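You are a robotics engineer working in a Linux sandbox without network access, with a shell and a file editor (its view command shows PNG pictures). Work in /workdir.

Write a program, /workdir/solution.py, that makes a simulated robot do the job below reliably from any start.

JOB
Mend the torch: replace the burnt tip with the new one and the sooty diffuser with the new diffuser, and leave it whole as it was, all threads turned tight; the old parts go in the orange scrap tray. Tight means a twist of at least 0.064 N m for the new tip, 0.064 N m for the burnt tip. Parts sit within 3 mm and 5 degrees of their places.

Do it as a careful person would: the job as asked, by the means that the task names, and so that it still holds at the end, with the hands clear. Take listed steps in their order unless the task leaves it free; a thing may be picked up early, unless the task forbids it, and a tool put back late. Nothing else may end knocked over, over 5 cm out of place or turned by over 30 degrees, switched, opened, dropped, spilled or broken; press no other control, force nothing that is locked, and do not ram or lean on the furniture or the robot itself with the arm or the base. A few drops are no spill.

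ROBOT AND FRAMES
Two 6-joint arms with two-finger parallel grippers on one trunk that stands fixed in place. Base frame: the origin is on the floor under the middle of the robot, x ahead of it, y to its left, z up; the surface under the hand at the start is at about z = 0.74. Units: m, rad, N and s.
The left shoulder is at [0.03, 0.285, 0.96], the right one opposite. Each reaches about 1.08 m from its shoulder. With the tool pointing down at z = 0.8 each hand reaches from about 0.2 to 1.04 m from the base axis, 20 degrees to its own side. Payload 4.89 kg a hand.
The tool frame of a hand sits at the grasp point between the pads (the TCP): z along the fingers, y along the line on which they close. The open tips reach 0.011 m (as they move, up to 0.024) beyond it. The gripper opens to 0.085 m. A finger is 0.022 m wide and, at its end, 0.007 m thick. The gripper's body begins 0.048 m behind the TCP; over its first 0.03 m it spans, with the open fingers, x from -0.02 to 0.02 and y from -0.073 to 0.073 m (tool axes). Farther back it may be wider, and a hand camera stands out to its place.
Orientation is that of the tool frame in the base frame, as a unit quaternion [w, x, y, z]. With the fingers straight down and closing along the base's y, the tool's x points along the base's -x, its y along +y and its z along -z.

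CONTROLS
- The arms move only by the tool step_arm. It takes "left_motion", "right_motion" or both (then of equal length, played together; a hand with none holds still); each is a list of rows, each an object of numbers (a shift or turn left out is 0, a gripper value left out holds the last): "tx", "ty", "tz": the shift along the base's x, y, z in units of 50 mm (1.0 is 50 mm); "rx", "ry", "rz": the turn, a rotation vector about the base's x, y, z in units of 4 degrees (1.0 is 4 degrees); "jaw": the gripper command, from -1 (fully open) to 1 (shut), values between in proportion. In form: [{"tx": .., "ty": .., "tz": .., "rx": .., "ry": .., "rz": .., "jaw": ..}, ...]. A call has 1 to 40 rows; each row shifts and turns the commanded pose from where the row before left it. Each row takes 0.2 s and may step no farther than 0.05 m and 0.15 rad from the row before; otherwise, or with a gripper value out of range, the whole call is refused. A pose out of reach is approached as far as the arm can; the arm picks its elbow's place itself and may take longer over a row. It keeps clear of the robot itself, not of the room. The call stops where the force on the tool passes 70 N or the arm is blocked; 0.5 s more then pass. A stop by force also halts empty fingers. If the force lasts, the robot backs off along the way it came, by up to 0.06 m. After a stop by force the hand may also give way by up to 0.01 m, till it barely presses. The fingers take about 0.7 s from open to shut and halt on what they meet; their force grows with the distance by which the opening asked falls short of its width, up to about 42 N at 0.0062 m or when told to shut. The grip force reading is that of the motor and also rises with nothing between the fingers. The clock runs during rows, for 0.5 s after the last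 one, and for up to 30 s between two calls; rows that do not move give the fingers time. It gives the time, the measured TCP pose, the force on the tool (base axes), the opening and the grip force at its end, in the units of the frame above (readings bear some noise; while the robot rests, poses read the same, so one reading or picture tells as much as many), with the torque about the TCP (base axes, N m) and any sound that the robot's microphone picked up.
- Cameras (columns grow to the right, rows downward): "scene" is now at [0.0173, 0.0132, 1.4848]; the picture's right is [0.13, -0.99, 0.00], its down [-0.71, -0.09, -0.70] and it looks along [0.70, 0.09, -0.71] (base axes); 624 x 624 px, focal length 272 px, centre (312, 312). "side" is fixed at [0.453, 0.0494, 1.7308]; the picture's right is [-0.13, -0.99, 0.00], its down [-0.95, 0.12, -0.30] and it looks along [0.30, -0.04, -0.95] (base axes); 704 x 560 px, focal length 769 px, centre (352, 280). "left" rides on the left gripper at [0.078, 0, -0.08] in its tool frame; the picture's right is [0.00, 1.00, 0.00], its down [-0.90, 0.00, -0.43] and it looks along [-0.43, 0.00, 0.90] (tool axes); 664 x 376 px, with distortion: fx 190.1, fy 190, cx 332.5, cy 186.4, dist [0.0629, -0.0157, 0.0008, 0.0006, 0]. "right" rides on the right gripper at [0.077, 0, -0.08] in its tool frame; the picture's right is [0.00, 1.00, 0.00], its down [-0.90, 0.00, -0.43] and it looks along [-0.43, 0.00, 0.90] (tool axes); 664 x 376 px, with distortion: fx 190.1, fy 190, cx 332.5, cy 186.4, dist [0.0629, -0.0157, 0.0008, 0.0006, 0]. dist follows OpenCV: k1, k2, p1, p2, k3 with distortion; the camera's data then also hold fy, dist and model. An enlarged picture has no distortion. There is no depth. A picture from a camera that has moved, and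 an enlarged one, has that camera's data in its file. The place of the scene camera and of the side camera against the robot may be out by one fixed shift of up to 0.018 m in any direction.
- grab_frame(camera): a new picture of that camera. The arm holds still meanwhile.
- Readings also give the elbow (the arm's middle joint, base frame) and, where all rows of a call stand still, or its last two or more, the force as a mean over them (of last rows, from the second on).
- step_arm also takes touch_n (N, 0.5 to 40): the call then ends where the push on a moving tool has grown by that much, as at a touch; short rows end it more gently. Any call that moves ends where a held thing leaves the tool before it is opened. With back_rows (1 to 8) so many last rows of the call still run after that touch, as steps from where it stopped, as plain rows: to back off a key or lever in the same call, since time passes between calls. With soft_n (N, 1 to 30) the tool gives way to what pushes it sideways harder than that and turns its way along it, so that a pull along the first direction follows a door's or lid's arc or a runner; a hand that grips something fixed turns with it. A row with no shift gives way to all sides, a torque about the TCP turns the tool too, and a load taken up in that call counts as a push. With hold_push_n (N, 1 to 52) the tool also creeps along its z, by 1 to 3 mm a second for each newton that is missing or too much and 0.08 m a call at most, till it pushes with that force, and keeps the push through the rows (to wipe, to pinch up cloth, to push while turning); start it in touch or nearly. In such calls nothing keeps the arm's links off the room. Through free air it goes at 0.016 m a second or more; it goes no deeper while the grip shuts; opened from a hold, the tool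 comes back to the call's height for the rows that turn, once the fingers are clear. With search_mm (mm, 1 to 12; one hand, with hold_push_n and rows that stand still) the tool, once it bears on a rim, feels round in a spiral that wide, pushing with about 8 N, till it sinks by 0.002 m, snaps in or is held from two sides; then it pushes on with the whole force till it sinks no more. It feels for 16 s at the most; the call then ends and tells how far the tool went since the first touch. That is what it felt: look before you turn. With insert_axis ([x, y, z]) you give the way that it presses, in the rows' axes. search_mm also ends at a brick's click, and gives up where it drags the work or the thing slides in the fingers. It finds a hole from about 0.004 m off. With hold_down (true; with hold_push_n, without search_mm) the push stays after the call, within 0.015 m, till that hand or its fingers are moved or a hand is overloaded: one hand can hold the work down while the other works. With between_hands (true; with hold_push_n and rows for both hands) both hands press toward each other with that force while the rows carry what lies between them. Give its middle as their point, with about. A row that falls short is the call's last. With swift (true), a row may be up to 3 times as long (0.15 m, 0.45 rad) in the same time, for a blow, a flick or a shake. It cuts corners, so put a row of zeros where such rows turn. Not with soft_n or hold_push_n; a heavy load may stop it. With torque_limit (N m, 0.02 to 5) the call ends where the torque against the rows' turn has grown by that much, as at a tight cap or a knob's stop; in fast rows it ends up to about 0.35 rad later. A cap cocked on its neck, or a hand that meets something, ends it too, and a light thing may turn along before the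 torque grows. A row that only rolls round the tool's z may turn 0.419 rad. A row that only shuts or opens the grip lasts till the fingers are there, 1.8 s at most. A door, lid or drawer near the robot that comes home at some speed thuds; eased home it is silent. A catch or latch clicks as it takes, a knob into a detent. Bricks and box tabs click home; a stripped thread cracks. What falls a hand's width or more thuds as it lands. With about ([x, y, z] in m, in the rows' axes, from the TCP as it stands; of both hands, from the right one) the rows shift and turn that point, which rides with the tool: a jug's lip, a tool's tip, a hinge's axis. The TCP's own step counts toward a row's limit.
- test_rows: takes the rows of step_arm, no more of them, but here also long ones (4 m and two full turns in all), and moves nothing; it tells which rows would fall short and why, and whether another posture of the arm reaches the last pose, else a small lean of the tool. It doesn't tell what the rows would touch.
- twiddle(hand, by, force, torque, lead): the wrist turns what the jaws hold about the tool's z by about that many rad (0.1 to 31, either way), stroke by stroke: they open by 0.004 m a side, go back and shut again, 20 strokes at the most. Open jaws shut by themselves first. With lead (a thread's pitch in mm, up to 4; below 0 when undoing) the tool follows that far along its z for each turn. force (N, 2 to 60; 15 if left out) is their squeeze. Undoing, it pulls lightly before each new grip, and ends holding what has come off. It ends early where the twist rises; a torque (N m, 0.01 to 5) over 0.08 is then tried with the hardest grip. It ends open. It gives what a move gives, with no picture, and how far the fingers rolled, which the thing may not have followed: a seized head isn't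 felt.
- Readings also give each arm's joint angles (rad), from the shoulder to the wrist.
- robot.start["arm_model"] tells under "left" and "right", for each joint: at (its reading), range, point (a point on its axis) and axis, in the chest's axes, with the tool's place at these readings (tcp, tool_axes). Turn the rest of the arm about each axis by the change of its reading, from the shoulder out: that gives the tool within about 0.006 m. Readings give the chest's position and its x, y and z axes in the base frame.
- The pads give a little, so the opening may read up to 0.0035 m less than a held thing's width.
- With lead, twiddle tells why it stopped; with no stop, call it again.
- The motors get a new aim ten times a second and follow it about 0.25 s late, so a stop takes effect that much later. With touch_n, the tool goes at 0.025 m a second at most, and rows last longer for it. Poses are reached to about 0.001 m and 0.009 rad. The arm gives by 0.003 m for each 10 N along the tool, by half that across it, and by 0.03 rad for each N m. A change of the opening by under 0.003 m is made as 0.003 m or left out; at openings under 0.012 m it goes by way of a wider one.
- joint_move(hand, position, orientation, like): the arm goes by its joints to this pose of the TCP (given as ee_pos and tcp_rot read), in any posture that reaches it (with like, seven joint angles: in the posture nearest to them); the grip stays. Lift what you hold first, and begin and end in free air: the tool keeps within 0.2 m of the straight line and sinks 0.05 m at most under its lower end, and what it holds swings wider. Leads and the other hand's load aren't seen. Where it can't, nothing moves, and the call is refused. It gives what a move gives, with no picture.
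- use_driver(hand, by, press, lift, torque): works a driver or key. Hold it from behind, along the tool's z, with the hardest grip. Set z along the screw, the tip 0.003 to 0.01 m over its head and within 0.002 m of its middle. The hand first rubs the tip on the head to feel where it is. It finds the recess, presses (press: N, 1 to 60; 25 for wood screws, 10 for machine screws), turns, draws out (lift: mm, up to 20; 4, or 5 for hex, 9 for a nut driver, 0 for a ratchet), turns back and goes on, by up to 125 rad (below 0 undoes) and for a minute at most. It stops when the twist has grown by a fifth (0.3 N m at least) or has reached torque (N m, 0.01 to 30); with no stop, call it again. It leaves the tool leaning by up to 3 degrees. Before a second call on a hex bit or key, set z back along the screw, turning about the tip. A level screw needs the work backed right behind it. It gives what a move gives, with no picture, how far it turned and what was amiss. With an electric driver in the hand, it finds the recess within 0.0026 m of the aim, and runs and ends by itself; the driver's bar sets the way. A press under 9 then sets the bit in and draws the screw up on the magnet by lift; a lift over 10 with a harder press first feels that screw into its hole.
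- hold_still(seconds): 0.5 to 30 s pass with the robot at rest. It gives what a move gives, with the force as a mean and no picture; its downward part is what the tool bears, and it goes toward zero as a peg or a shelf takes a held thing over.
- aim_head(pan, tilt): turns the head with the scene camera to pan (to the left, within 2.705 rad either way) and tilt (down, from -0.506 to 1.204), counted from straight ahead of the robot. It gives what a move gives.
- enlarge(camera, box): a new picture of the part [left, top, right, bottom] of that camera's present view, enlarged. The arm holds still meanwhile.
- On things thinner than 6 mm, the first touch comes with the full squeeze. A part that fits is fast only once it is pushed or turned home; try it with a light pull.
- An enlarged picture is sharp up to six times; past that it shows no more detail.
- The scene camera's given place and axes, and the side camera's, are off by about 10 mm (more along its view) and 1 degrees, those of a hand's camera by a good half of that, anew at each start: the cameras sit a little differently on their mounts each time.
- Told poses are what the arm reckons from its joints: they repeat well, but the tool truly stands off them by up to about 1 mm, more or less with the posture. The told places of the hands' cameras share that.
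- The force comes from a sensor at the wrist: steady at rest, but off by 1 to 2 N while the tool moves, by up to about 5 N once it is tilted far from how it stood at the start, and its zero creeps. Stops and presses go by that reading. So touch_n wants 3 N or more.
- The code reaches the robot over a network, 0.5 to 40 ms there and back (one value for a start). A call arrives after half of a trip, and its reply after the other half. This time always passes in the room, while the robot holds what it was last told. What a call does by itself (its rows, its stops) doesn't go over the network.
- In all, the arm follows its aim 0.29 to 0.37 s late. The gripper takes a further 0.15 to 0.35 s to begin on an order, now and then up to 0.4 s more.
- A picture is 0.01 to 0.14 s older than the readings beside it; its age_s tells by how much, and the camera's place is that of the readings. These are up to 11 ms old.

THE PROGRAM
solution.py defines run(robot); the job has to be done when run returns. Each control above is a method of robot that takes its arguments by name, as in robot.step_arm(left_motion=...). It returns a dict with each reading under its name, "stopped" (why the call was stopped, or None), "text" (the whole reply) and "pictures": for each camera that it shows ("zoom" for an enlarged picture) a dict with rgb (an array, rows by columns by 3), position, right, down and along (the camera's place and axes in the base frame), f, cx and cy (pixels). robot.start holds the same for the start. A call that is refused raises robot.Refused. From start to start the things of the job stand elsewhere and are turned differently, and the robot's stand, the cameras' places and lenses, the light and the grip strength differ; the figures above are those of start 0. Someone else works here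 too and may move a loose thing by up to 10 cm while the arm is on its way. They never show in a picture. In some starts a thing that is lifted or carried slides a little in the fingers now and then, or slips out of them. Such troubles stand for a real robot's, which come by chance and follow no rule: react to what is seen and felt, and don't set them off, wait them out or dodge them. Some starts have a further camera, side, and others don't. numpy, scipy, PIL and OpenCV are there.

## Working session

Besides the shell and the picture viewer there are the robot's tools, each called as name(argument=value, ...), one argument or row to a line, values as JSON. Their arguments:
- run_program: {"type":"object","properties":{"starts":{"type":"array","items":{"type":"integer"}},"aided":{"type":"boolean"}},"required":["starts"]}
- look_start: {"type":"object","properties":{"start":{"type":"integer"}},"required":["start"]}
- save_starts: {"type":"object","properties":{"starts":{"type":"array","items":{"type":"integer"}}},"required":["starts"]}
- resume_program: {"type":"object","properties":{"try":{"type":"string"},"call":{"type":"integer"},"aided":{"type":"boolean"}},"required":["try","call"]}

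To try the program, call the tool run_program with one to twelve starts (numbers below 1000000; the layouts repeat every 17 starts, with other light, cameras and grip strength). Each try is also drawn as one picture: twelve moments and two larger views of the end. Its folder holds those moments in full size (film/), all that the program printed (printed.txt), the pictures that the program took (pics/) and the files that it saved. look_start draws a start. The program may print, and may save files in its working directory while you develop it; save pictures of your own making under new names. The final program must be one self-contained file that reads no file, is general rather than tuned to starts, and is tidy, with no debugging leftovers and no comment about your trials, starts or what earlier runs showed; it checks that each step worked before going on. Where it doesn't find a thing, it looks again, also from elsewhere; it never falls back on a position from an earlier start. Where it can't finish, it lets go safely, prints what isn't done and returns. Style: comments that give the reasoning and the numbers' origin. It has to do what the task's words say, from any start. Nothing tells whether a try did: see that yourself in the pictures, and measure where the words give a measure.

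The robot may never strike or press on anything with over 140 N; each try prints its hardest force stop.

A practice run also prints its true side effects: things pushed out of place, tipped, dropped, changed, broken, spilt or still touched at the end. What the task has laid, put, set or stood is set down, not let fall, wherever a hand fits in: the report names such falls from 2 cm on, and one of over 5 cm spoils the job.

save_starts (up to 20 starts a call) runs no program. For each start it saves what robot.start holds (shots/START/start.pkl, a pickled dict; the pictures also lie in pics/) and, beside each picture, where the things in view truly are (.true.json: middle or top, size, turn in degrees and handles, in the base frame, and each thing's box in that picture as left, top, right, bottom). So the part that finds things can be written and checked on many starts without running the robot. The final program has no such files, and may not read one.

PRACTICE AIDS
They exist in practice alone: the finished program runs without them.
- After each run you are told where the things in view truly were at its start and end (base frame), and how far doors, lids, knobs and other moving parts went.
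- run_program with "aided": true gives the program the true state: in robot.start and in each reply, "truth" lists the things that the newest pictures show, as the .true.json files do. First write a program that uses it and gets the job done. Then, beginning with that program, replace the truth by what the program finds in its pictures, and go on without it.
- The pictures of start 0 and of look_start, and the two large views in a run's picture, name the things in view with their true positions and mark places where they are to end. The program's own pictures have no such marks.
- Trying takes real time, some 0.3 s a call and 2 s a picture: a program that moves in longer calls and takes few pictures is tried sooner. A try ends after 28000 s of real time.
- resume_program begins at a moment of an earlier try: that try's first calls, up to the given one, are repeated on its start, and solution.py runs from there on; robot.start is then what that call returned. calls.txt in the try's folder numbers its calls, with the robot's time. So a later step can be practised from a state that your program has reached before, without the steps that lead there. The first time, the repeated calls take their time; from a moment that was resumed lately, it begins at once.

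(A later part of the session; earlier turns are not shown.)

```bash
cd /workdir/dev && ./build.sh final && wc /workdir/solution.py && cat build.sh && sed -n 1,420p /workdir/solution.py
```

```text
1705 /workdir/solution.py
 1705 10607 83781 /workdir/solution.py
#!/bin/bash
# build.sh [final | extra.py]
cd /workdir/dev/src
if [ "$1" = final ]; then cat [1-8]_*.py | grep -v '# DEV$' > /workdir/solution.py
else cat 1_*.py 0_dev.py [2-8]_*.py ${1:+../$1} 9_dev.py > /workdir/solution.py; fi
python3 -c "import sys; sys.path.insert(0,'/workdir'); sys.dont_write_bytecode=True; import solution" && wc -l /workdir/solution.py
"""Mend a welding torch: new diffuser, new tip, old parts into the scrap tray.

The order is the leaflet's, first backwards and then forwards: pull the nozzle off,
unscrew the tip, lift the diffuser off its post; slip the new diffuser on, screw the
new tip in, press the nozzle on till it clicks.

Only the sizes and colours of the things are known beforehand.  Where they are is
found by laying their outlines over the pictures of a hand's camera, and every step
is checked in a new picture, so that a part that was moved or has slipped out of the
fingers is simply sought and taken up again, however it lies.
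"""
import copy
import itertools

import cv2
import numpy as np
from scipy.spatial.transform import Rotation
from scipy.stats import siegelslopes

MM = 0.001
DEG = np.pi / 180
UP = np.array([0.0, 0.0, 1.0])
TABLE_ROUGHLY = 0.74        # from the robot's data; a touch on the nozzle refines it


class Setback(Exception):
    """A step did not work; it may after a new look."""


# ------------------------------------------------------------------------ geometry

def length(v):
    return np.linalg.norm(v, axis=-1)


def unit(v):
    return np.asarray(v) / np.maximum(length(v), 1e-12)[..., None]


def turn(rotation_vector):
    return Rotation.from_rotvec(rotation_vector).as_matrix()


def turn_between(before, after):
    return Rotation.from_matrix(after @ before.T).as_rotvec()


def level(angle):
    """The horizontal direction at this angle from the base's x."""
    return np.array([np.cos(angle), np.sin(angle), 0.0])


def bearing(v):
    return np.arctan2(v[1], v[0])


def wrap(angle):
    return (angle + np.pi) % (2 * np.pi) - np.pi


def ramp(x, zero, one):
    """A soft threshold: 0 at `zero`, 1 at `one`."""
    return np.clip((x - zero) / (one - zero), 0, 1)


def at_height(point, z):
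    return np.array([point[0], point[1], z])


def axes_along(z):
    """Axes with the given z and a horizontal y."""
    y = level(bearing(z) + np.pi / 2)
    return np.column_stack([np.cross(y, z), y, z])


def tool_axes(yaw, tilt=0.0):
    """The fingers close horizontally and the camera looks toward `yaw`.  A positive
    tilt swings the fingertips that way too, which brings the camera lower."""
    return turn(yaw * UP) @ turn([0, np.pi - tilt, 0])


class Pose:
    """A frame: origin p and axes R.  `pose @ x` maps points or a pose out of it."""

    def __init__(self, p, R=np.eye(3)):
        self.p, self.R = np.array(p, float), R
        self.axis = R[:, 2]

    def __matmul__(self, other):
        if isinstance(other, Pose):
            return Pose(self @ other.p, self.R @ other.R)
        return self.p + np.asarray(other) @ self.R.T

    def inverse(self):
        return Pose(-self.p @ self.R, self.R.T)

    def shifted(self, by):
        return Pose(self.p + by, self.R)


def circle(z, radius, count=72):
    angles = np.linspace(0, 2 * np.pi, count, endpoint=False)
    return np.column_stack([radius * np.cos(angles), radius * np.sin(angles), np.full(count, z)])


def lattice(xs, ys, zs):
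    """All points with these coordinates, which are in mm."""
    return np.array(list(itertools.product(xs, ys, zs))) * MM


class Solid:
    """A box, or a cylinder about its own z, that the hands have to keep clear of."""

    def __init__(self, pose, half, is_round=False):
        self.pose, self.half, self.is_round = pose, np.array(half, float), is_round

    def placed(self, pose):
        return Solid(pose @ self.pose, self.half, self.is_round)

    def distance(self, points):
        """From the points to the surface; negative inside."""
        q = np.abs((points - self.pose.p) @ self.pose.R)
        if self.is_round:
            q = np.column_stack([length(q[:, :2]), q[:, 2]]) - self.half[1:]
        else:
            q = q - self.half
        return length(np.maximum(q, 0)) + np.minimum(q.max(axis=1), 0)

    def corners(self):
        if self.is_round:
            radius, end = self.half[1:]
            return self.pose @ np.vstack([circle(-end, radius, 16), circle(end, radius, 16)])
        return self.pose @ (np.array(list(itertools.product((-1, 1), repeat=3))) * self.half)


def box(low, high):
    """The box between two corners given in mm."""
    low, high = np.array(low) * MM, np.array(high) * MM
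    return Solid(Pose((low + high) / 2), (high - low) / 2)


def rod(start, end, radius):
    """The cylinder between two points given in mm."""
    start, end, radius = np.array(start) * MM, np.array(end) * MM, radius * MM
    return Solid(Pose((start + end) / 2, axes_along(unit(end - start))),
                 (radius, radius, length(end - start) / 2), is_round=True)


# -------------------------------------------------------------------------- things
# All sizes are in mm and were measured in enlarged pictures from several sides.

class Shape:
    """A thing: its colour (a method of View), the solids that it fills, convex pieces
    (sets of points) whose union gives its outline, and the mouths of its bore."""

    def __init__(self, name, colour, solids, pieces=None, mouths=()):
        self.name, self.colour, self.solids, self.mouths = name, colour, solids, mouths
        self.pieces = pieces or [solid.corners() for solid in solids]


class Part(Shape):
    """A turned part of the torch.  Its frame sits in its middle, with z from foot to top.

    profiles: (height over the foot, radius) along each convex piece
    bore:     radii of the bore at the foot and at the top
    seat:     height of the foot over the table when the part is in its place
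    entry:    height of the foot at which it is just free of the rest of the torch
    bare:     how much of a standing part stays below the fingertips
    waist:    where a lying part is gripped, so that the fingers clear the table
              when it is stood up
    """

    def __init__(self, name, colour, profiles, bore, seat, entry, bare, waist):
        rings = np.vstack(profiles) * MM
        self.length, self.radius = rings.max(axis=0)
        self.seat, self.entry, self.bare, self.waist = np.array([seat, entry, bare, waist]) * MM
        end = self.length / 2
        super().__init__(
            name, colour, [Solid(Pose((0, 0, 0)), (self.radius, self.radius, end), is_round=True)],
            [np.vstack([circle(z * MM - end, r * MM) for z, r in piece]) for piece in profiles],
            [circle(z, r * MM) for z, r in zip((-end, end), bore)])
        self.foot = -end * UP
        self.reversible = len(set(bore)) == 1       # both ends are alike
        self.skin = np.vstack([circle(z - end, np.interp(z, *rings.T), 12)
                               for z in np.linspace(0, self.length, 9)])


# The tip: a threaded stub of 9 mm, then the body and its cone.
TIP_SIZES = dict(profiles=[[(0, 3.2), (2, 3.8), (9, 3.8)], [(9, 6), (27, 6), (37, 3.45)]],
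                 bore=(), seat=116, entry=125, bare=11, waist=20)
DIFFUSER_SIZES = dict(profiles=[[(0, 9.4), (0.5, 9.85), (21.8, 9.85)]],
                      bore=(6.8, 6.8), seat=101, entry=125, bare=6, waist=17)
NOZZLE = Part("nozzle", "copper", profiles=[[(0, 13.7), (49, 13.7), (72, 11.25)]],
              bore=(11.2, 8.5), seat=85, entry=153, bare=22, waist=32)
BURNT_TIP = Part("burnt tip", "black", **TIP_SIZES)
NEW_TIP = Part("new tip", "copper", **TIP_SIZES)
SOOTY_DIFFUSER = Part("sooty diffuser", "sooty", **DIFFUSER_SIZES)
NEW_DIFFUSER = Part("new diffuser", "white", **DIFFUSER_SIZES)
TWINS = {BURNT_TIP: NEW_TIP, NEW_TIP: BURNT_TIP, SOOTY_DIFFUSER: NEW_DIFFUSER, NEW_DIFFUSER: SOOTY_DIFFUSER}

# The torch's frame lies on the table under the nozzle, with x toward the yellow bracket.
PLATE_TOP = 10 * MM
PLATE = Shape("plate", "foreign", [box((-34, -40, 0), (100, 40, 10))])
BRACKET_MIDDLE = np.array([69, 0, 32]) * MM
TORCH = Shape("torch", "yellow", [
    box((35, -22, 10), (92, 22, 28)), box((50, -22, 28), (90, 22, 54)),     # bracket
    rod((52, 0, 34), (40, 0, 46), 16), rod((45, 0, 40), (0, 0, 70), 10),    # neck
    rod((0, 0, 70), (0, 0, 85), 13.7), rod((0, 0, 85), (0, 0, 101), 10.7),  # insulator
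    rod((0, 0, 101), (0, 0, 125), 6.5)])                                    # brass post

# A drilled block that is bolted to the table by two ears.
BLOCK = Shape("block", "black", [box((-40, -14, 0), (40, 14, 16)), box((-62, -12, 0), (62, 12, 4))])

TRAY_FLOOR = 4 * MM
TRAY_INSIDE = box((-64, -44, 0), (64, 44, 30))
TRAY = Shape("tray", "orange",
             [box((-70, -50, 0), (70, -42, 30)), box((-70, 42, 0), (70, 50, 30)),
              box((-70, -50, 0), (-62, 50, 30)), box((62, -50, 0), (70, 50, 30))],
             [np.vstack([circle(z * MM, radius * MM, 24) + (x * MM, y * MM, 0)
                         for z, radius in ((0, 6), (30, 11)) for x in (-59, 59) for y in (-39, 39)])])

# The leaflet is a tent card whose A3 face leans back by 30 degrees.  Its frame lies in
# the middle of its lower edge, with x toward the back.
LEAFLET_WIDTH = 420 * MM
LEAFLET = Shape("leaflet", "white", [
    box((0, -211, 0), (6, 211, 304)).placed(Pose((0, 0, 0), turn([0, 30 * DEG, 0]))),
    box((80, -211, 0), (195, 211, 130)), box((150, -211, 130), (175, 211, 260))])


# -------------------------------------------------------------------------- vision

def doubled(directions):
    """Directions in a picture, with their angles doubled and their lengths squared."""
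    x, y = directions[..., 0], directions[..., 1]
    return np.stack([x * x - y * y, 2 * x * y], axis=-1)


class Camera:
    """What is learnt about one camera during the job."""

    def __init__(self):
        self.mount = np.zeros(6)    # shift and turn from its told place, in its own axes
        self.calibrated = False
        self.table_colour = None


class View:
    """An enlarged, hence undistorted, picture.

    Colours are logarithms of ratios to the blue table top, which cancels the light and
    the camera's cast: `red` is red over green, `warm` red over blue, `light` green.
    Any grey has red 0.25 and warm 0.55; each threshold lies midway between the colour
    sought and its nearest neighbour on the bench.
    """

    def __init__(self, picture, camera):
        self.camera = camera
        axes = np.column_stack([picture[k] for k in ("right", "down", "along")])
        self.told = Pose(picture["position"], Rotation.from_matrix(axes).as_matrix())
        self.focal = picture["f"]
        self.centre = np.array([picture["cx"], picture["cy"]]) - 0.5
        smooth = cv2.GaussianBlur(picture["rgb"].astype(np.float32), (0, 0), 0.8) + 4
        self.tone = np.sqrt(smooth)         # evens out the grain between dark and bright
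        r, g, b = cv2.split(np.log(smooth))
        colours = np.dstack([r - g, r - b, g])
        blue = (b - r > 0.3) & (b - g > 0.17)
        if blue.mean() > 0.15:
            camera.table_colour = np.median(colours[blue], axis=0)
        if camera.table_colour is None:
            raise Setback("the table is not in view")
        self.red, self.warm, self.light = cv2.split(colours - camera.table_colour)
        self.usable = np.ones(g.shape, np.uint8)
        # The normals of the edges, doubled so that it does not matter which side is the
        # darker one, spread over a few pixels, and of length 1 if well above the grain.
        down, right = np.gradient(self.tone, 0.5, axis=(0, 1))
        squared = cv2.GaussianBlur(doubled(np.stack([right, down], axis=-1)).sum(axis=2), (0, 0), 2.5)
        self.edges = unit(squared) * ramp(np.sqrt(length(squared)), 0.1, 0.6)[..., None]

    def table(self):
        return ramp(self.warm, 0.35, 0.2) * ramp(self.light, -0.9, -0.7)

    def foreign(self):
        return 1 - self.table()

    def copper(self):               # red 0.6 to 0.85; yellow and brass have 0.4
        return ramp(self.red, 0.35, 0.49) * (1 - self.yellow())

    def orange(self):               # red 0.9 and more
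        return ramp(self.red, 0.55, 0.75)

    def yellow(self):               # green over blue 1.8; copper has 1.0 at most
        return ramp(self.warm - self.red, 1.0, 1.3) * ramp(self.red, 0.7, 0.6)

    def white(self):
        return ramp(self.warm, 0.25, 0.4) * ramp(self.warm, 1.1, 0.9) * ramp(self.light, -0.05, 0.25)

    def black(self):                # a shadow on the table is dark too, but stays blue
        return ramp(self.light, -0.4, -0.7) * ramp(self.warm, 0.1, 0.25)

    def sooty(self):                # a dull brown; its sides catch the tray's glow, but are darker
        brown = ramp(self.red - 0.1 * self.light, 0.27, 0.34) * ramp(self.light, 0.25, 0.05)
        not_tray = np.maximum(ramp(self.red, 0.8, 0.7), ramp(self.light, -0.6, -0.85))
        return brown * not_tray * (1 - self.yellow())

    def likeness(self, shape):
        """How well each pixel has the shape's colour, from 0 to 1."""
        return np.float32(getattr(self, shape.colour)() * self.usable)

    def pose(self, mount=None):
        mount = self.camera.mount if mount is None else mount
        return self.told @ Pose(mount[:3], turn(mount[3:]))

    def project(self, points, mount=None):
        q = self.pose(mount).inverse() @ points
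        return self.centre + self.focal * q[..., :2] / np.maximum(q[..., 2:], 5 * MM)

    def on_plane(self, pixels, z):
        """Where the rays through the pixels reach the height z."""
        eye = self.pose()
        flat = (np.asarray(pixels, float) - self.centre) / self.focal
        rays = flat @ eye.R[:, :2].T + eye.axis
        return eye.p + rays * (z - eye.p[2]) / np.minimum(rays[..., 2:], -1e-3)

    def scale(self, point):
        """Pixels per metre at that point."""
        eye = self.pose()
        return self.focal / max((point - eye.p) @ eye.axis, 5 * MM)

    def sample(self, image, pixels):
        """The image's values at a list or a grid of pixels."""
        grid = np.float32(pixels).reshape(len(pixels), -1, 2)
        values = cv2.remap(image, grid, None, cv2.INTER_LINEAR, borderMode=cv2.BORDER_REPLICATE)
        return values.reshape(pixels.shape[:-1] + image.shape[2:])

    def silhouette(self, pieces):
        mask = np.zeros_like(self.usable)
        for piece in pieces:
            cv2.fillConvexPoly(mask, cv2.convexHull(np.int32(self.project(piece).round())), 1)
        return mask

    def ignore(self, pieces, margin):
        """Leave out what these convex pieces cover, and `margin` pixels around."""
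        self.usable &= 1 - cv2.dilate(self.silhouette(pieces), disc(margin))


def zoom_for(part, distance=0.17):
    """The enlargement that shows a part with some 30 mm around it from that distance."""
    return 2 * distance / (part.length + 55 * MM)


def disc(radius):
    return cv2.getStructuringElement(cv2.MORPH_ELLIPSE, (2 * int(radius) + 1,) * 2)


def blobs(likeness, smallest):
    """The patches of a likeness as masks, the largest first."""
    mask = cv2.morphologyEx(np.uint8(likeness > 0.5), cv2.MORPH_CLOSE, disc(1))
    _, labels, stats, _ = cv2.connectedComponentsWithStats(mask)
    areas = stats[1:, cv2.CC_STAT_AREA]
    return (np.uint8(labels == i + 1) for i in np.argsort(-areas) if areas[i] >= smallest)


def pixels_of(mask):
    return np.argwhere(mask)[:, ::-1]


def around(mask, width):
    return cv2.dilate(mask, disc(width)) > mask


def open_mouths(view, shape, pose):
    """The mouths of the bore that the camera looks into."""
    toward_eye = unit(pose.inverse() @ view.pose().p)
    return [mouth for mouth in shape.mouths if toward_eye[2] * np.sign(mouth[0, 2]) > 0.3]


def match(view, likeness, shape, pose, reach):
    """Slide the shape's silhouette up to `reach` pixels.  Gives the best score and its
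    shift; the score is 1 if the colour fills the silhouette and ends at its border."""
    pixels = [view.project(pose @ piece) for piece in shape.pieces]
    rim = int(np.clip(2 * MM * view.scale(pose.p), 2, 10))
    corner = np.int32(np.vstack(pixels).min(axis=0)) - rim - 1
    size = np.int32(np.vstack(pixels).max(axis=0)) + rim + 2 - corner
    if size.max() > 2 * max(likeness.shape):
        return 0.0, np.zeros(2)
    inside = np.zeros(size[::-1], np.uint8)
    for piece in pixels:
        cv2.fillConvexPoly(inside, cv2.convexHull(np.int32((piece - corner).round())), 1)
    outside = around(inside, rim)
    for mouth in open_mouths(view, shape, pose):
        cv2.fillConvexPoly(inside, np.int32((view.project(pose @ mouth) - corner).round()), 0)
    template = np.float32(inside / max(inside.sum(), 1) - 0.8 * outside / outside.sum())
    window = cv2.warpAffine(likeness, np.column_stack([np.eye(2), reach - corner]),
                            tuple(size + 2 * reach), flags=cv2.INTER_NEAREST)
    _, score, _, best = cv2.minMaxLoc(cv2.matchTemplate(window, template, cv2.TM_CCORR))
    return score, np.array(best) - reach


def outline(view, shape, pose):
    """Points along the edges that the view shows: in the shape's frame, as pixels, their
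    normals in the picture (away from the material), and whether they border the bore."""
    loops = [(piece, False) for piece in shape.pieces]
    loops += [(mouth, True) for mouth in open_mouths(view, shape, pose)]
    hulls = [cv2.convexHull(np.float32(view.project(pose @ piece))) for piece in shape.pieces]
    found = []
    for number, (points, is_mouth) in enumerate(loops):
        pixels = view.project(pose @ points)
        order = cv2.convexHull(np.float32(pixels), returnPoints=False)[:, 0]
        order = np.append(order, order[0])
        sides = np.diff(pixels[order], axis=0)
        run = np.append(0, np.cumsum(length(sides)))
        stops = np.arange(0, run[-1], min(5, run[-1] / 24) + 1e-6)
        points = np.column_stack([np.interp(stops, run, c) for c in points[order].T])
        spots = view.project(pose @ points)
        normals = unit(sides[np.searchsorted(run, stops, "right") - 1])[:, ::-1] * (1, -1)
        outward = np.sign(np.sum((spots - pixels.mean(axis=0)) * normals, axis=1))
        normals *= outward[:, None] * (-1 if is_mouth else 1)
        others = [] if is_mouth else hulls[:number] + hulls[number + 1:]
        seen = np.array([all(cv2.pointPolygonTest(hull, tuple(spot), True) < -2 for hull in others)
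                         for spot in spots], bool)
```

```bash
sed -n 420,850p /workdir/solution.py
```

```text
                         for spot in spots], bool)
        found.append((points[seen], spots[seen], normals[seen], np.full(seen.sum(), is_mouth)))
    return [np.concatenate(column) for column in zip(*found)]


def best_shift(views, likenesses, shape, pose, shifts):
    """Try the pose at each of the shifts.  Gives the best merit, rated as that of a Fit
    by colour and edges in all the views together, and the pose that has it."""
    merits = np.zeros(len(shifts))
    for view, likeness in zip(views, likenesses):
        points, _, normals, is_mouth = (column[::2] for column in outline(view, shape, pose))
        spots = view.project(pose @ points + shifts[:, None])
        outer, step = spots[:, ~is_mouth], 1.5 * MM * view.scale(pose.p) * normals[~is_mouth]
        merits += np.mean(view.sample(likeness, outer - step) - 0.8 * view.sample(likeness, outer + step), axis=1)
        merits += 2 * np.mean(np.sum(view.sample(view.edges, spots) * doubled(normals), axis=2), axis=1)
    return merits.max() / len(views), pose.shifted(shifts[merits.argmax()])


def nearest_edges(view, likeness, spots, normals, is_mouth, reach):
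    """How far along each normal the picture's edge lies, and how clear it is (0 to 1).
    An outer edge has the thing's colour on its inner side; a bore is darker than its rim."""
    steps = np.arange(-reach - 3, reach + 3.1, 0.5)
    lines = spots[:, None] + steps[None, :, None] * normals[:, None]
    tone, like = view.sample(view.tone, lines), view.sample(likeness, lines)
    steps = steps[6:-6]
    change = tone[:, 8:-4] - tone[:, 4:-8]                  # across 2 pixels
    strength = length(change)
    outer = np.sqrt(strength) * (0.1 + like[:, :-12]) * (1.2 - like[:, 12:])
    inner = np.sqrt(np.maximum(-change.sum(axis=2), 0))
    merit = np.where(is_mouth[:, None], inner, outer) * np.exp(-0.5 * (steps / reach) ** 2)
    before, here, after = strength[:, :-2], strength[:, 1:-1], strength[:, 2:]
    merit = merit[:, 1:-1] * ((here > before) & (here >= after))
    best = np.arange(len(spots)), merit.argmax(axis=1)
    peak = 0.25 * (before - after)[best] / np.minimum((before - 2 * here + after)[best], -1e-6)
    in_picture = ((spots > 4) & (spots < np.array(likeness.shape[::-1]) - 5)).all(axis=1)
    clear = ramp(here[best], 0.25, 0.8) * (merit[best] > 0) * in_picture    # grain gives about 0.25
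    return steps[1:-1][best[1]] + np.clip(peak, -0.25, 0.25), clear


class Fit:
    """The pose at which a shape's outline lies on the edges in all the views.

    The pose may leave `guess` by about `shift` and `lean` (each one number, or one per
    axis of the guess).  With `calibrate`, the camera's mount is fitted along with it.
    `reach` is how far off, in metres, the guess may look in a picture.  `score` is the
    match of its colour, `sharp` the share of the outline that has its edge.
    """

    MOUNT_DOUBT = np.repeat([6 * MM, 0.6 * DEG], 3)     # from the robot's data
    EDGE_REACH = (24, 20, 16, 12, 9, 6, 4, 3, 3)        # pixels, round by round
    WORTH = 12      # a view's edges share their errors: they count as this many readings

    def __init__(self, views, shape, guess, shift, lean=0.0, reach=10 * MM, calibrate=False):
        self.views, self.shape, self.guess = views, shape, guess
        self.likenesses = [view.likeness(shape) for view in views]
        self.camera = views[0].camera
        self.doubt = np.concatenate([np.broadcast_to(shift, 3), np.broadcast_to(lean, 3),
                                     self.MOUNT_DOUBT * calibrate])
        self.values = np.append(np.zeros(6), self.camera.mount)
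        self.pose = guess
        for coarse_reach in (reach, reach / 2) if reach else ():
            self.improve(self.coarse_targets(coarse_reach), tolerance=100)
        for edge_reach in np.minimum(self.EDGE_REACH, 4 + int(3 * MM * views[0].scale(self.pose.p))):
            targets = self.edge_targets(edge_reach)
            self.improve(targets, tolerance=edge_reach / 3)
        self.sharp = np.mean([self.agreement(view, *target) for view, target in zip(views, targets)])
        self.score = self.score_as(shape)

    def pose_for(self, values):
        return self.guess @ Pose(values[:3], turn(values[3:6]))

    def coarse_targets(self, reach):
        targets = []
        for view, likeness in zip(self.views, self.likenesses):
            points, spots, normals, is_mouth = outline(view, self.shape, self.pose)
            pixels = int(min(reach * view.scale(self.pose.p), 330)) + 1
            _, shift = match(view, likeness, self.shape, self.pose, pixels)
            targets.append((points, spots + shift, normals, ~is_mouth))
        return targets

    def edge_targets(self, reach):
        targets = []
        for view, likeness in zip(self.views, self.likenesses):
            points, spots, normals, is_mouth = outline(view, self.shape, self.pose)
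            offsets, clear = nearest_edges(view, likeness, spots, normals, is_mouth, reach)
            targets.append((points, spots + offsets[:, None] * normals, normals, clear))
        return targets

    def improve(self, targets, tolerance):
        """Gauss-Newton steps in which edges beyond `tolerance` pixels count little."""
        def misses(values):
            pose = self.pose_for(values)
            return np.concatenate([
                np.sum((view.project(pose @ points, values[6:]) - goals) * normals, axis=1)
                for view, (points, goals, normals, _) in zip(self.views, targets)])

        free = np.flatnonzero(self.doubt)
        nudges = np.diag(self.doubt)[free]
        shares = np.concatenate([clear * self.WORTH / len(clear) for *_, clear in targets])
        noise = np.clip(tolerance, 1, 6)
        for _ in range(3):
            miss = misses(self.values)
            weights = shares / (1 + (miss / tolerance) ** 2) / noise ** 2
            slopes = np.array([(misses(self.values + 0.01 * nudge) - miss) / 0.01 for nudge in nudges])
            step = np.linalg.solve(slopes * weights @ slopes.T + np.eye(len(free)),
                                   slopes @ (weights * miss) + self.values[free] / self.doubt[free])
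            self.values = self.values - np.clip(step, -3, 3) @ nudges
        self.pose = self.pose_for(self.values)
        self.camera.mount = self.values[6:]

    def agreement(self, view, points, goals, normals, clear):
        miss = np.sum((view.project(self.pose @ points) - goals) * normals, axis=1)
        return np.mean(clear * np.exp(-(miss / (1 + 0.2 * MM * view.scale(self.pose.p))) ** 2))

    def score_as(self, shape):
        return np.mean([match(view, view.likeness(shape), shape, self.pose, 1)[0] for view in self.views])

    def is_twin(self):
        """An old part and the new one differ in colour alone."""
        return self.shape in TWINS and self.score_as(TWINS[self.shape]) > self.score

    def merit(self):
        return self.score + 2 * self.sharp

    def is_good(self):
        """A true fit has edges nearly all round, even where a shadow spoils the colour."""
        return self.score > 0.15 and self.merit() > 1.6


def fit_sliding(views, part, guess, slides):
    """The fit of a part that may have gone along its axis by any of the `slides` (mm), and
    a little sideways.  Pictures from above tell a lean poorly, so a fit that leans is
    taken only if it is clearly the better one."""
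    likenesses = [view.likeness(part) for view in views]

    def fit(lean, doubt, shift, sides):
        start = guess @ Pose((0, 0, 0), turn([0, lean * DEG, 0]))
        shifts = lattice(np.arange(-int(shift), shift + 0.5), sides, slides) @ start.R.T
        start = best_shift(views, likenesses, part, start, shifts)[1]
        return Fit(views, part, start, np.array([shift, 1.5, 3]) * MM, (doubt * DEG, doubt * DEG, 0), reach=0)

    # The pads' edges beside a held part can catch a fit, so each side gets its own.
    sides = np.arange(-2, 2.1, 0.5)
    straight = max((fit(0, 0.3, 0.2, third) for third in np.split(sides, 3)), key=Fit.merit)
    askew = max((fit(lean, 5, 2, sides) for lean in (-16, -8, 8, 16)), key=Fit.merit)
    leans = askew.pose.axis @ guess.axis < np.cos(4 * DEG)
    return askew if leans and askew.merit() > straight.merit() + 0.3 else straight


def fit_resting(views, part, point, floors):
    """The fit of a part that stands, stands on its head or lies within 25 mm of the point."""
    attitudes = [Pose(at_height(point, part.length / 2))]
    if not part.reversible:
        attitudes.append(Pose(attitudes[0].p, turn([np.pi, 0, 0])))
    attitudes += [Pose(at_height(point, part.radius), axes_along(level(yaw * DEG)))
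                  for yaw in range(90, 270 if part.reversible else 450, 12)]
    likenesses = [view.likeness(part) for view in views]
    shifts = lattice(np.linspace(-25, 25, 41), np.linspace(-25, 25, 41), np.array(floors) / MM)
    rated = sorted((best_shift(views, likenesses, part, pose, shifts) for pose in attitudes),
                   key=lambda rating: -rating[0])
    return max((Fit(views, part, pose, 5 * MM, (6 * DEG, 4 * DEG, 0) if pose.axis[2] == 0 else 0, reach=0)
                for _, pose in rated[:4]), key=Fit.merit)


def find_bracket(view, table_z):
    """The middle of the torch's yellow bracket, or None.  The leaflet shows yellow ones
    too, but only the real one has the table around it."""
    best, most = None, 0.15
    table = view.table()
    for blob in blobs(view.yellow(), 30):
        middle = view.on_plane(pixels_of(blob).mean(axis=0), table_z + BRACKET_MIDDLE[2])
        scale = view.scale(middle)
        if 25 * MM < np.sqrt(blob.sum()) / scale < 75 * MM:         # it looks about 48 mm square
            share = table[around(blob, 35 * MM * scale)].mean()
            if share > most:
                best, most = middle, share
    return best


def find_torch(views, table_z):
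    """The torch's frame to about a centimetre, by the last of the views, or None.  It is
    turned about the bracket till the nozzle covers copper in all of them."""
    brackets = [find_bracket(view, table_z) for view in views]
    if any(bracket is None for bracket in brackets):
        return None
    coppers = [view.copper() for view in views]

    def frame(bracket, yaw):
        return Pose(bracket, turn(yaw * UP)) @ Pose(-BRACKET_MIDDLE)

    def score(yaw):
        return np.mean([match(view, copper, NOZZLE, seated(frame(bracket, yaw), NOZZLE),
                              int(6 * MM * view.scale(bracket)))[0]
                        for view, copper, bracket in zip(views, coppers, brackets)])

    yaw = max(np.arange(0, 360, 5) * DEG, key=score)
    return frame(brackets[-1], yaw) if score(yaw) > 0.25 else None


def seated(torch, part, raised=0.0):
    """The pose of a part in its place on the torch, or so much above it."""
    return torch @ Pose((part.seat + raised) * UP - part.foot)


def white_border(view, table_z):
    """The points that have white on their far side and the table on their near side."""
    border = view.on_plane(pixels_of(around(np.uint8(view.table() > 0.5), 1)), table_z)
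    border = border[::len(border) // 3000 + 1]
    away = 8 * MM * unit((border - view.pose().p) * (1, 1, 0))
    return border[(view.sample(view.white(), view.project(border + away)) > 0.5)
                  & (view.sample(view.table(), view.project(border - away)) > 0.5)]


def find_leaflet(view, table_z):
    """The leaflet's frame, or None.  Its lower edge is a straight white border as long as
    the card is wide.  Unlike the table's own edge, it has table behind both its ends."""
    points, behind = white_border(view, table_z), lattice((30, 60, 90), (-300, -260, 260, 300), [0])
    best, least = None, 60 * MM
    while len(points) > 40:
        ends = points[np.linspace(0, len(points) - 1, 25).astype(int)]
        on_line = max((length(np.cross(points - a, unit(b - a))) < 4 * MM
                       for a, b in itertools.combinations(ends, 2)), key=np.sum)
        line, points = points[on_line], points[~on_line]
        along = np.linalg.svd(line - line.mean(axis=0), full_matrices=False)[2][0]
        run = np.sort((line - line.mean(axis=0)) @ along)
        # The torch may hide a stretch, but a wider gap is the end of the card.
        run = max(np.split(run, np.flatnonzero(np.diff(run) > 0.12) + 1), key=len)
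        middle = line.mean(axis=0) + along * (run[0] + run[-1]) / 2
        back = np.cross(along, UP)
        pose = Pose(middle, turn(bearing(back * (back @ (middle - view.pose().p))) * UP))
        misfit = abs(run[-1] - run[0] - LEAFLET_WIDTH)
        is_amid_table = view.sample(view.table(), view.project(pose @ behind)).mean() > 0.7
        if misfit < least and len(run) > 40 and is_amid_table:
            best, least = pose, misfit
    return best


def refine_leaflet(view, leaflet):
    """The leaflet's frame, moved on to the stretch of its edge that a closer view shows."""
    back, along, _ = (leaflet.inverse() @ white_border(view, leaflet.p[2])).T
    near = (abs(back) < 40 * MM) & (abs(along) < LEAFLET_WIDTH / 2)
    if near.sum() < 40:
        return leaflet
    slope, offset = siegelslopes(back[near], along[near])
    return leaflet @ Pose((offset, 0, 0), turn(-slope * UP))


def find_oblong(view, shape, table_z):
    """The pose of the tray or the block: a patch of its colour and size amid the table."""
    size = np.ptp(np.vstack(shape.pieces), axis=0)
    table = view.table()
    for blob in itertools.islice(blobs(view.likeness(shape), 100), 12):
        points = view.on_plane(pixels_of(blob), table_z + size[2] / 2)[:, :2]
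        middle, sides, angle = cv2.minAreaRect(np.float32(points))
        if (0.6 < max(sides) / size[0] < 1.5 and 0.6 < min(sides) / size[1] < 2
                and table[around(blob, 8)].mean() > 0.4):
            yaw = (angle + 90 * (sides[1] > sides[0])) * DEG
            fit = Fit([view], shape, Pose(at_height(middle, table_z), turn(yaw * UP)),
                      shift=(20 * MM, 20 * MM, 0), lean=(0, 0, 15 * DEG))
            if fit.is_good():
                return fit.pose
    return None


# ---------------------------------------------------------------------------- arms

OPEN = 85 * MM
FINGERTIP = 24.4 * MM       # beyond the TCP, once the fingers are half shut or more
FINGER_HALF = 11 * MM       # half a finger's width
TOUCH = 4.0                 # N; the force reads up to 2 N off while the tool moves


def fingertip(width):
    """The fingers swing on links of 57 mm, so they draw back as they open."""
    return FINGERTIP - 57 * MM + np.sqrt((57 * MM) ** 2 - (width / 2 - 5.5 * MM) ** 2)


def finger_pieces(width):
    """The fingers, their links and the palm as convex sets of points in the tool's frame."""
    inner, end = width / 2 / MM, fingertip(width) / MM
    pad = box((-11, inner + 1, end - 38), (11, inner + 7, end)).corners()
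    back = box((-7.5, inner + 7, end - 45), (7.5, inner + 13, end - 6)).corners()
    links = np.vstack([box((-19, inner + 1, end - 50), (19, inner + 26, end - 40)).corners(),
                       box((-19, 7, -80), (19, 72, -55)).corners()])
    palm = box((-20, 0, -80), (20, 25, -48)).corners()
    return [piece * (1, side, 1) for piece in (pad, back, links, palm) for side in (-1, 1)]


def hand_balls(width):
    """The hand as balls (x, y, z, radius) in the tool's frame: true to size at the
    fingertips, a few mm generous farther back."""
    inner, end = width / 2 / MM, fingertip(width) / MM
    finger = [(x, inner + y, end, 0) for x in (-11, -5.5, 0, 5.5, 11) for y in (0, 7)]
    for x, back in itertools.product((-7.5, 0, 7.5), (4, 10, 16, 23, 30)):
        finger += [(x, inner + 3.5, end - back, 3.5), (x, inner + 10, end - back - 4, 4)]
    for x, share in itertools.product((-9, 9), (0, 0.25, 0.5, 0.75, 1)):
        z = end - 48 + share * (-10 - end)
        finger += [(x, inner + 14 + share * (y - inner - 14), z, 13) for y in (15, 38, 62)]
    finger += [(x, y, z, 17) for x in (-7, 7) for y in (8, 25, 42, 58) for z in (-59, -74)]
    body = [(0, 0, z, radius) for z, radius in ((-112, 45), (-130, 46), (-155, 46), (-180, 46),
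                                                (-215, 55), (-260, 60))]
    body += [(84, 0, -92, 27), (55, 0, -105, 14)]           # the camera and its stalk
    body += [(-42, 0, z, 24) for z in (-85, -105, -130)]    # the cable's box, opposite
    return np.vstack([finger, np.array(finger) * (1, -1, 1, 1), body]) * MM


class Arm:
    """One arm with its gripper and camera."""

    def __init__(self, robot, side):
        self.robot, self.side = robot, side
        self.camera = Camera()
        self.lens = robot.start["pictures"][side]
        self.held = None            # the part in the fingers ...
        self.in_hand = None         # ... and its pose in the tool's frame
        self.read(robot.start)
        self.aim = self.pose        # rows count from the commanded pose, so it is tracked
        self.eye = self.pose.inverse() @ Pose(
            self.lens["position"], np.column_stack([self.lens[k] for k in ("right", "down", "along")]))

        model = robot.start["arm_model"][side]
        base, shoulder, _, elbow, forearm_end, wrist, hand = np.array(model["point"])
        hinge = np.array(model["axis"][1]) * np.sign(np.cross(UP, hand - base) @ model["axis"][1])
        self.base = base + robot.start["chest position"]
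        self.sideways = (hand - base) @ hinge       # of the hand, out of the arm's plane
        self.upper_arm = length(np.cross(elbow - shoulder, hinge))
        self.forearm = length(np.cross(forearm_end - elbow, hinge))
        self.wrist_link = abs((hand - wrist) @ model["axis"][5])
        self.hand_link = abs((wrist - model["tcp"]) @ model["axis"][6])
        self.roll_range = model["range"][6][1]

    def read(self, reply):
        """Take in a reply's readings, and notice if the held part is gone."""
        w, x, y, z = reply[self.side + "_tcp_rot"]
        self.pose = Pose(reply[self.side + "_ee_pos"], Rotation.from_quat([x, y, z, w]).as_matrix())
        self.width = reply[self.side + "_grip_width"]
        self.twist = reply[self.side + "_ft_torque"][2]
        if self.held and self.width < 2 * self.held.radius - 6 * MM:    # the pads give by 3.5 mm
            part, self.held, self.aim = self.held, None, self.pose
            raise Slipped(part, (self.pose @ self.in_hand).p)

    # What the arm can do.

    def ahead(self, point):
        """The yaw at which the wrist is in the middle of its roll over that point."""
        out = (point - self.base)[:2]
        return bearing(out) - np.arcsin(np.clip(self.sideways / length(out), -1, 1))

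    def angles(self, pose):
        """A pose's yaw, counted within the wrist's roll, and its tilt."""
        ahead = self.ahead(pose.p)
        return (ahead + wrap(bearing(pose.R[:, 1]) - np.pi / 2 - ahead),
                np.arctan2(-pose.R[2, 0], -pose.R[2, 2]))

    def links(self, pose, spare=0):
        """Balls along the wrist and the forearm at that pose, or None if it is out of reach.
        With `spare`, the elbow and the roll have to stay a little short of their ends."""
        hand = pose.p - self.hand_link * pose.axis
        hinge = level(self.ahead(hand) + np.pi / 2)
        outward = unit(np.cross(pose.axis, hinge))
        wrist = hand - self.wrist_link * outward
        forearm_end = wrist - self.sideways * hinge
        span = length(forearm_end - self.base)
        roll = np.arccos(np.clip(-outward @ pose.R[:, 0], -1, 1))
        if (not 0.3 < span < self.upper_arm + self.forearm - (3 + 2 * spare) * MM
                or roll > self.roll_range - 0.2 * spare):
            return None
        inward = unit(self.base - forearm_end)
        rise = np.arccos((span ** 2 + self.forearm ** 2 - self.upper_arm ** 2) / (2 * span * self.forearm))
        to_elbow = np.cos(rise) * inward + np.sin(rise) * np.cross(hinge, inward)
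        centres = [wrist, (wrist + forearm_end) / 2] + [forearm_end + s * to_elbow for s in (0, 0.08, 0.16)]
        return np.column_stack([centres, np.full(len(centres), 65 * MM)])

    def reaches(self, pose):
        return self.links(pose, spare=1) is not None

    def balls(self, poses, width):
        """The room that the arm and its load take up at these poses; None if it can't get there."""
        links = [self.links(pose) for pose in poses]
        if any(link is None for link in links):
            return None
        hand = hand_balls(width)
        if self.held:
            hand = np.vstack([hand, np.pad(self.in_hand @ self.held.skin, ((0, 0), (0, 1)))])
        return np.vstack(links + [np.column_stack([pose @ hand[:, :3], hand[:, 3]]) for pose in poses])

    def bulk(self):
        """The arm as it stands, with the 30 mm by which the robot keeps its arms apart."""
        return Shape("arm", None, [Solid(Pose(ball[:3]), np.full(3, ball[3] + 30 * MM), is_round=True)
                                   for ball in self.balls([self.pose], OPEN) if ball[3] > 40 * MM])

    def within_reach(self, pose):
        """The pose, drawn toward the shoulder as far as it takes."""
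        inward = -level(bearing(pose.p - self.base))
        return next((near for near in (pose.shifted(s * inward) for s in np.arange(0, 0.5, 5 * MM))
                     if self.reaches(near)), pose)

    def upright(self, point, roll=0.0):
        """The pose with the fingers straight down at that point."""
        return Pose(point, tool_axes(self.ahead(point) + roll))

    def line(self, start, goal, shares):
        """Poses on the straight way; the wrist rolls the way round that its stops allow."""
        first, last = np.array(self.angles(start)), np.array(self.angles(goal))
        return [Pose(start.p + s * (goal.p - start.p), tool_axes(*(first + s * (last - first))))
                for s in shares]

    # Moving.

    def rows(self, poses):
        rows = []
        for before, after in zip([self.aim] + poses, poses):
            steps = np.append((after.p - before.p) / (50 * MM), turn_between(before.R, after.R) / (4 * DEG))
            rows.append(dict(zip(("tx", "ty", "tz", "rx", "ry", "rz"), map(float, steps))))
        return rows

    def follow(self, poses, **options):
        """Pass through the poses, one a row.  Gives the robot's words if something stopped
        the arm.  After a stop or a row that falls short, rows count from where it is."""
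        for first in range(0, len(poses), 40):
            batch = poses[first:first + 40]
            reply = self.robot.step_arm(**{self.side + "_motion": self.rows(batch)}, **options)
            self.aim = batch[-1]
            self.read(reply)
            if reply["stopped"]:
                self.aim = self.pose
                return reply["text"]
            if "out of reach" in reply["text"]:
                self.aim = self.pose
                if length(batch[-1].p - self.pose.p) > 6 * MM:
                    raise Setback("the %s arm fell short" % self.side)
```

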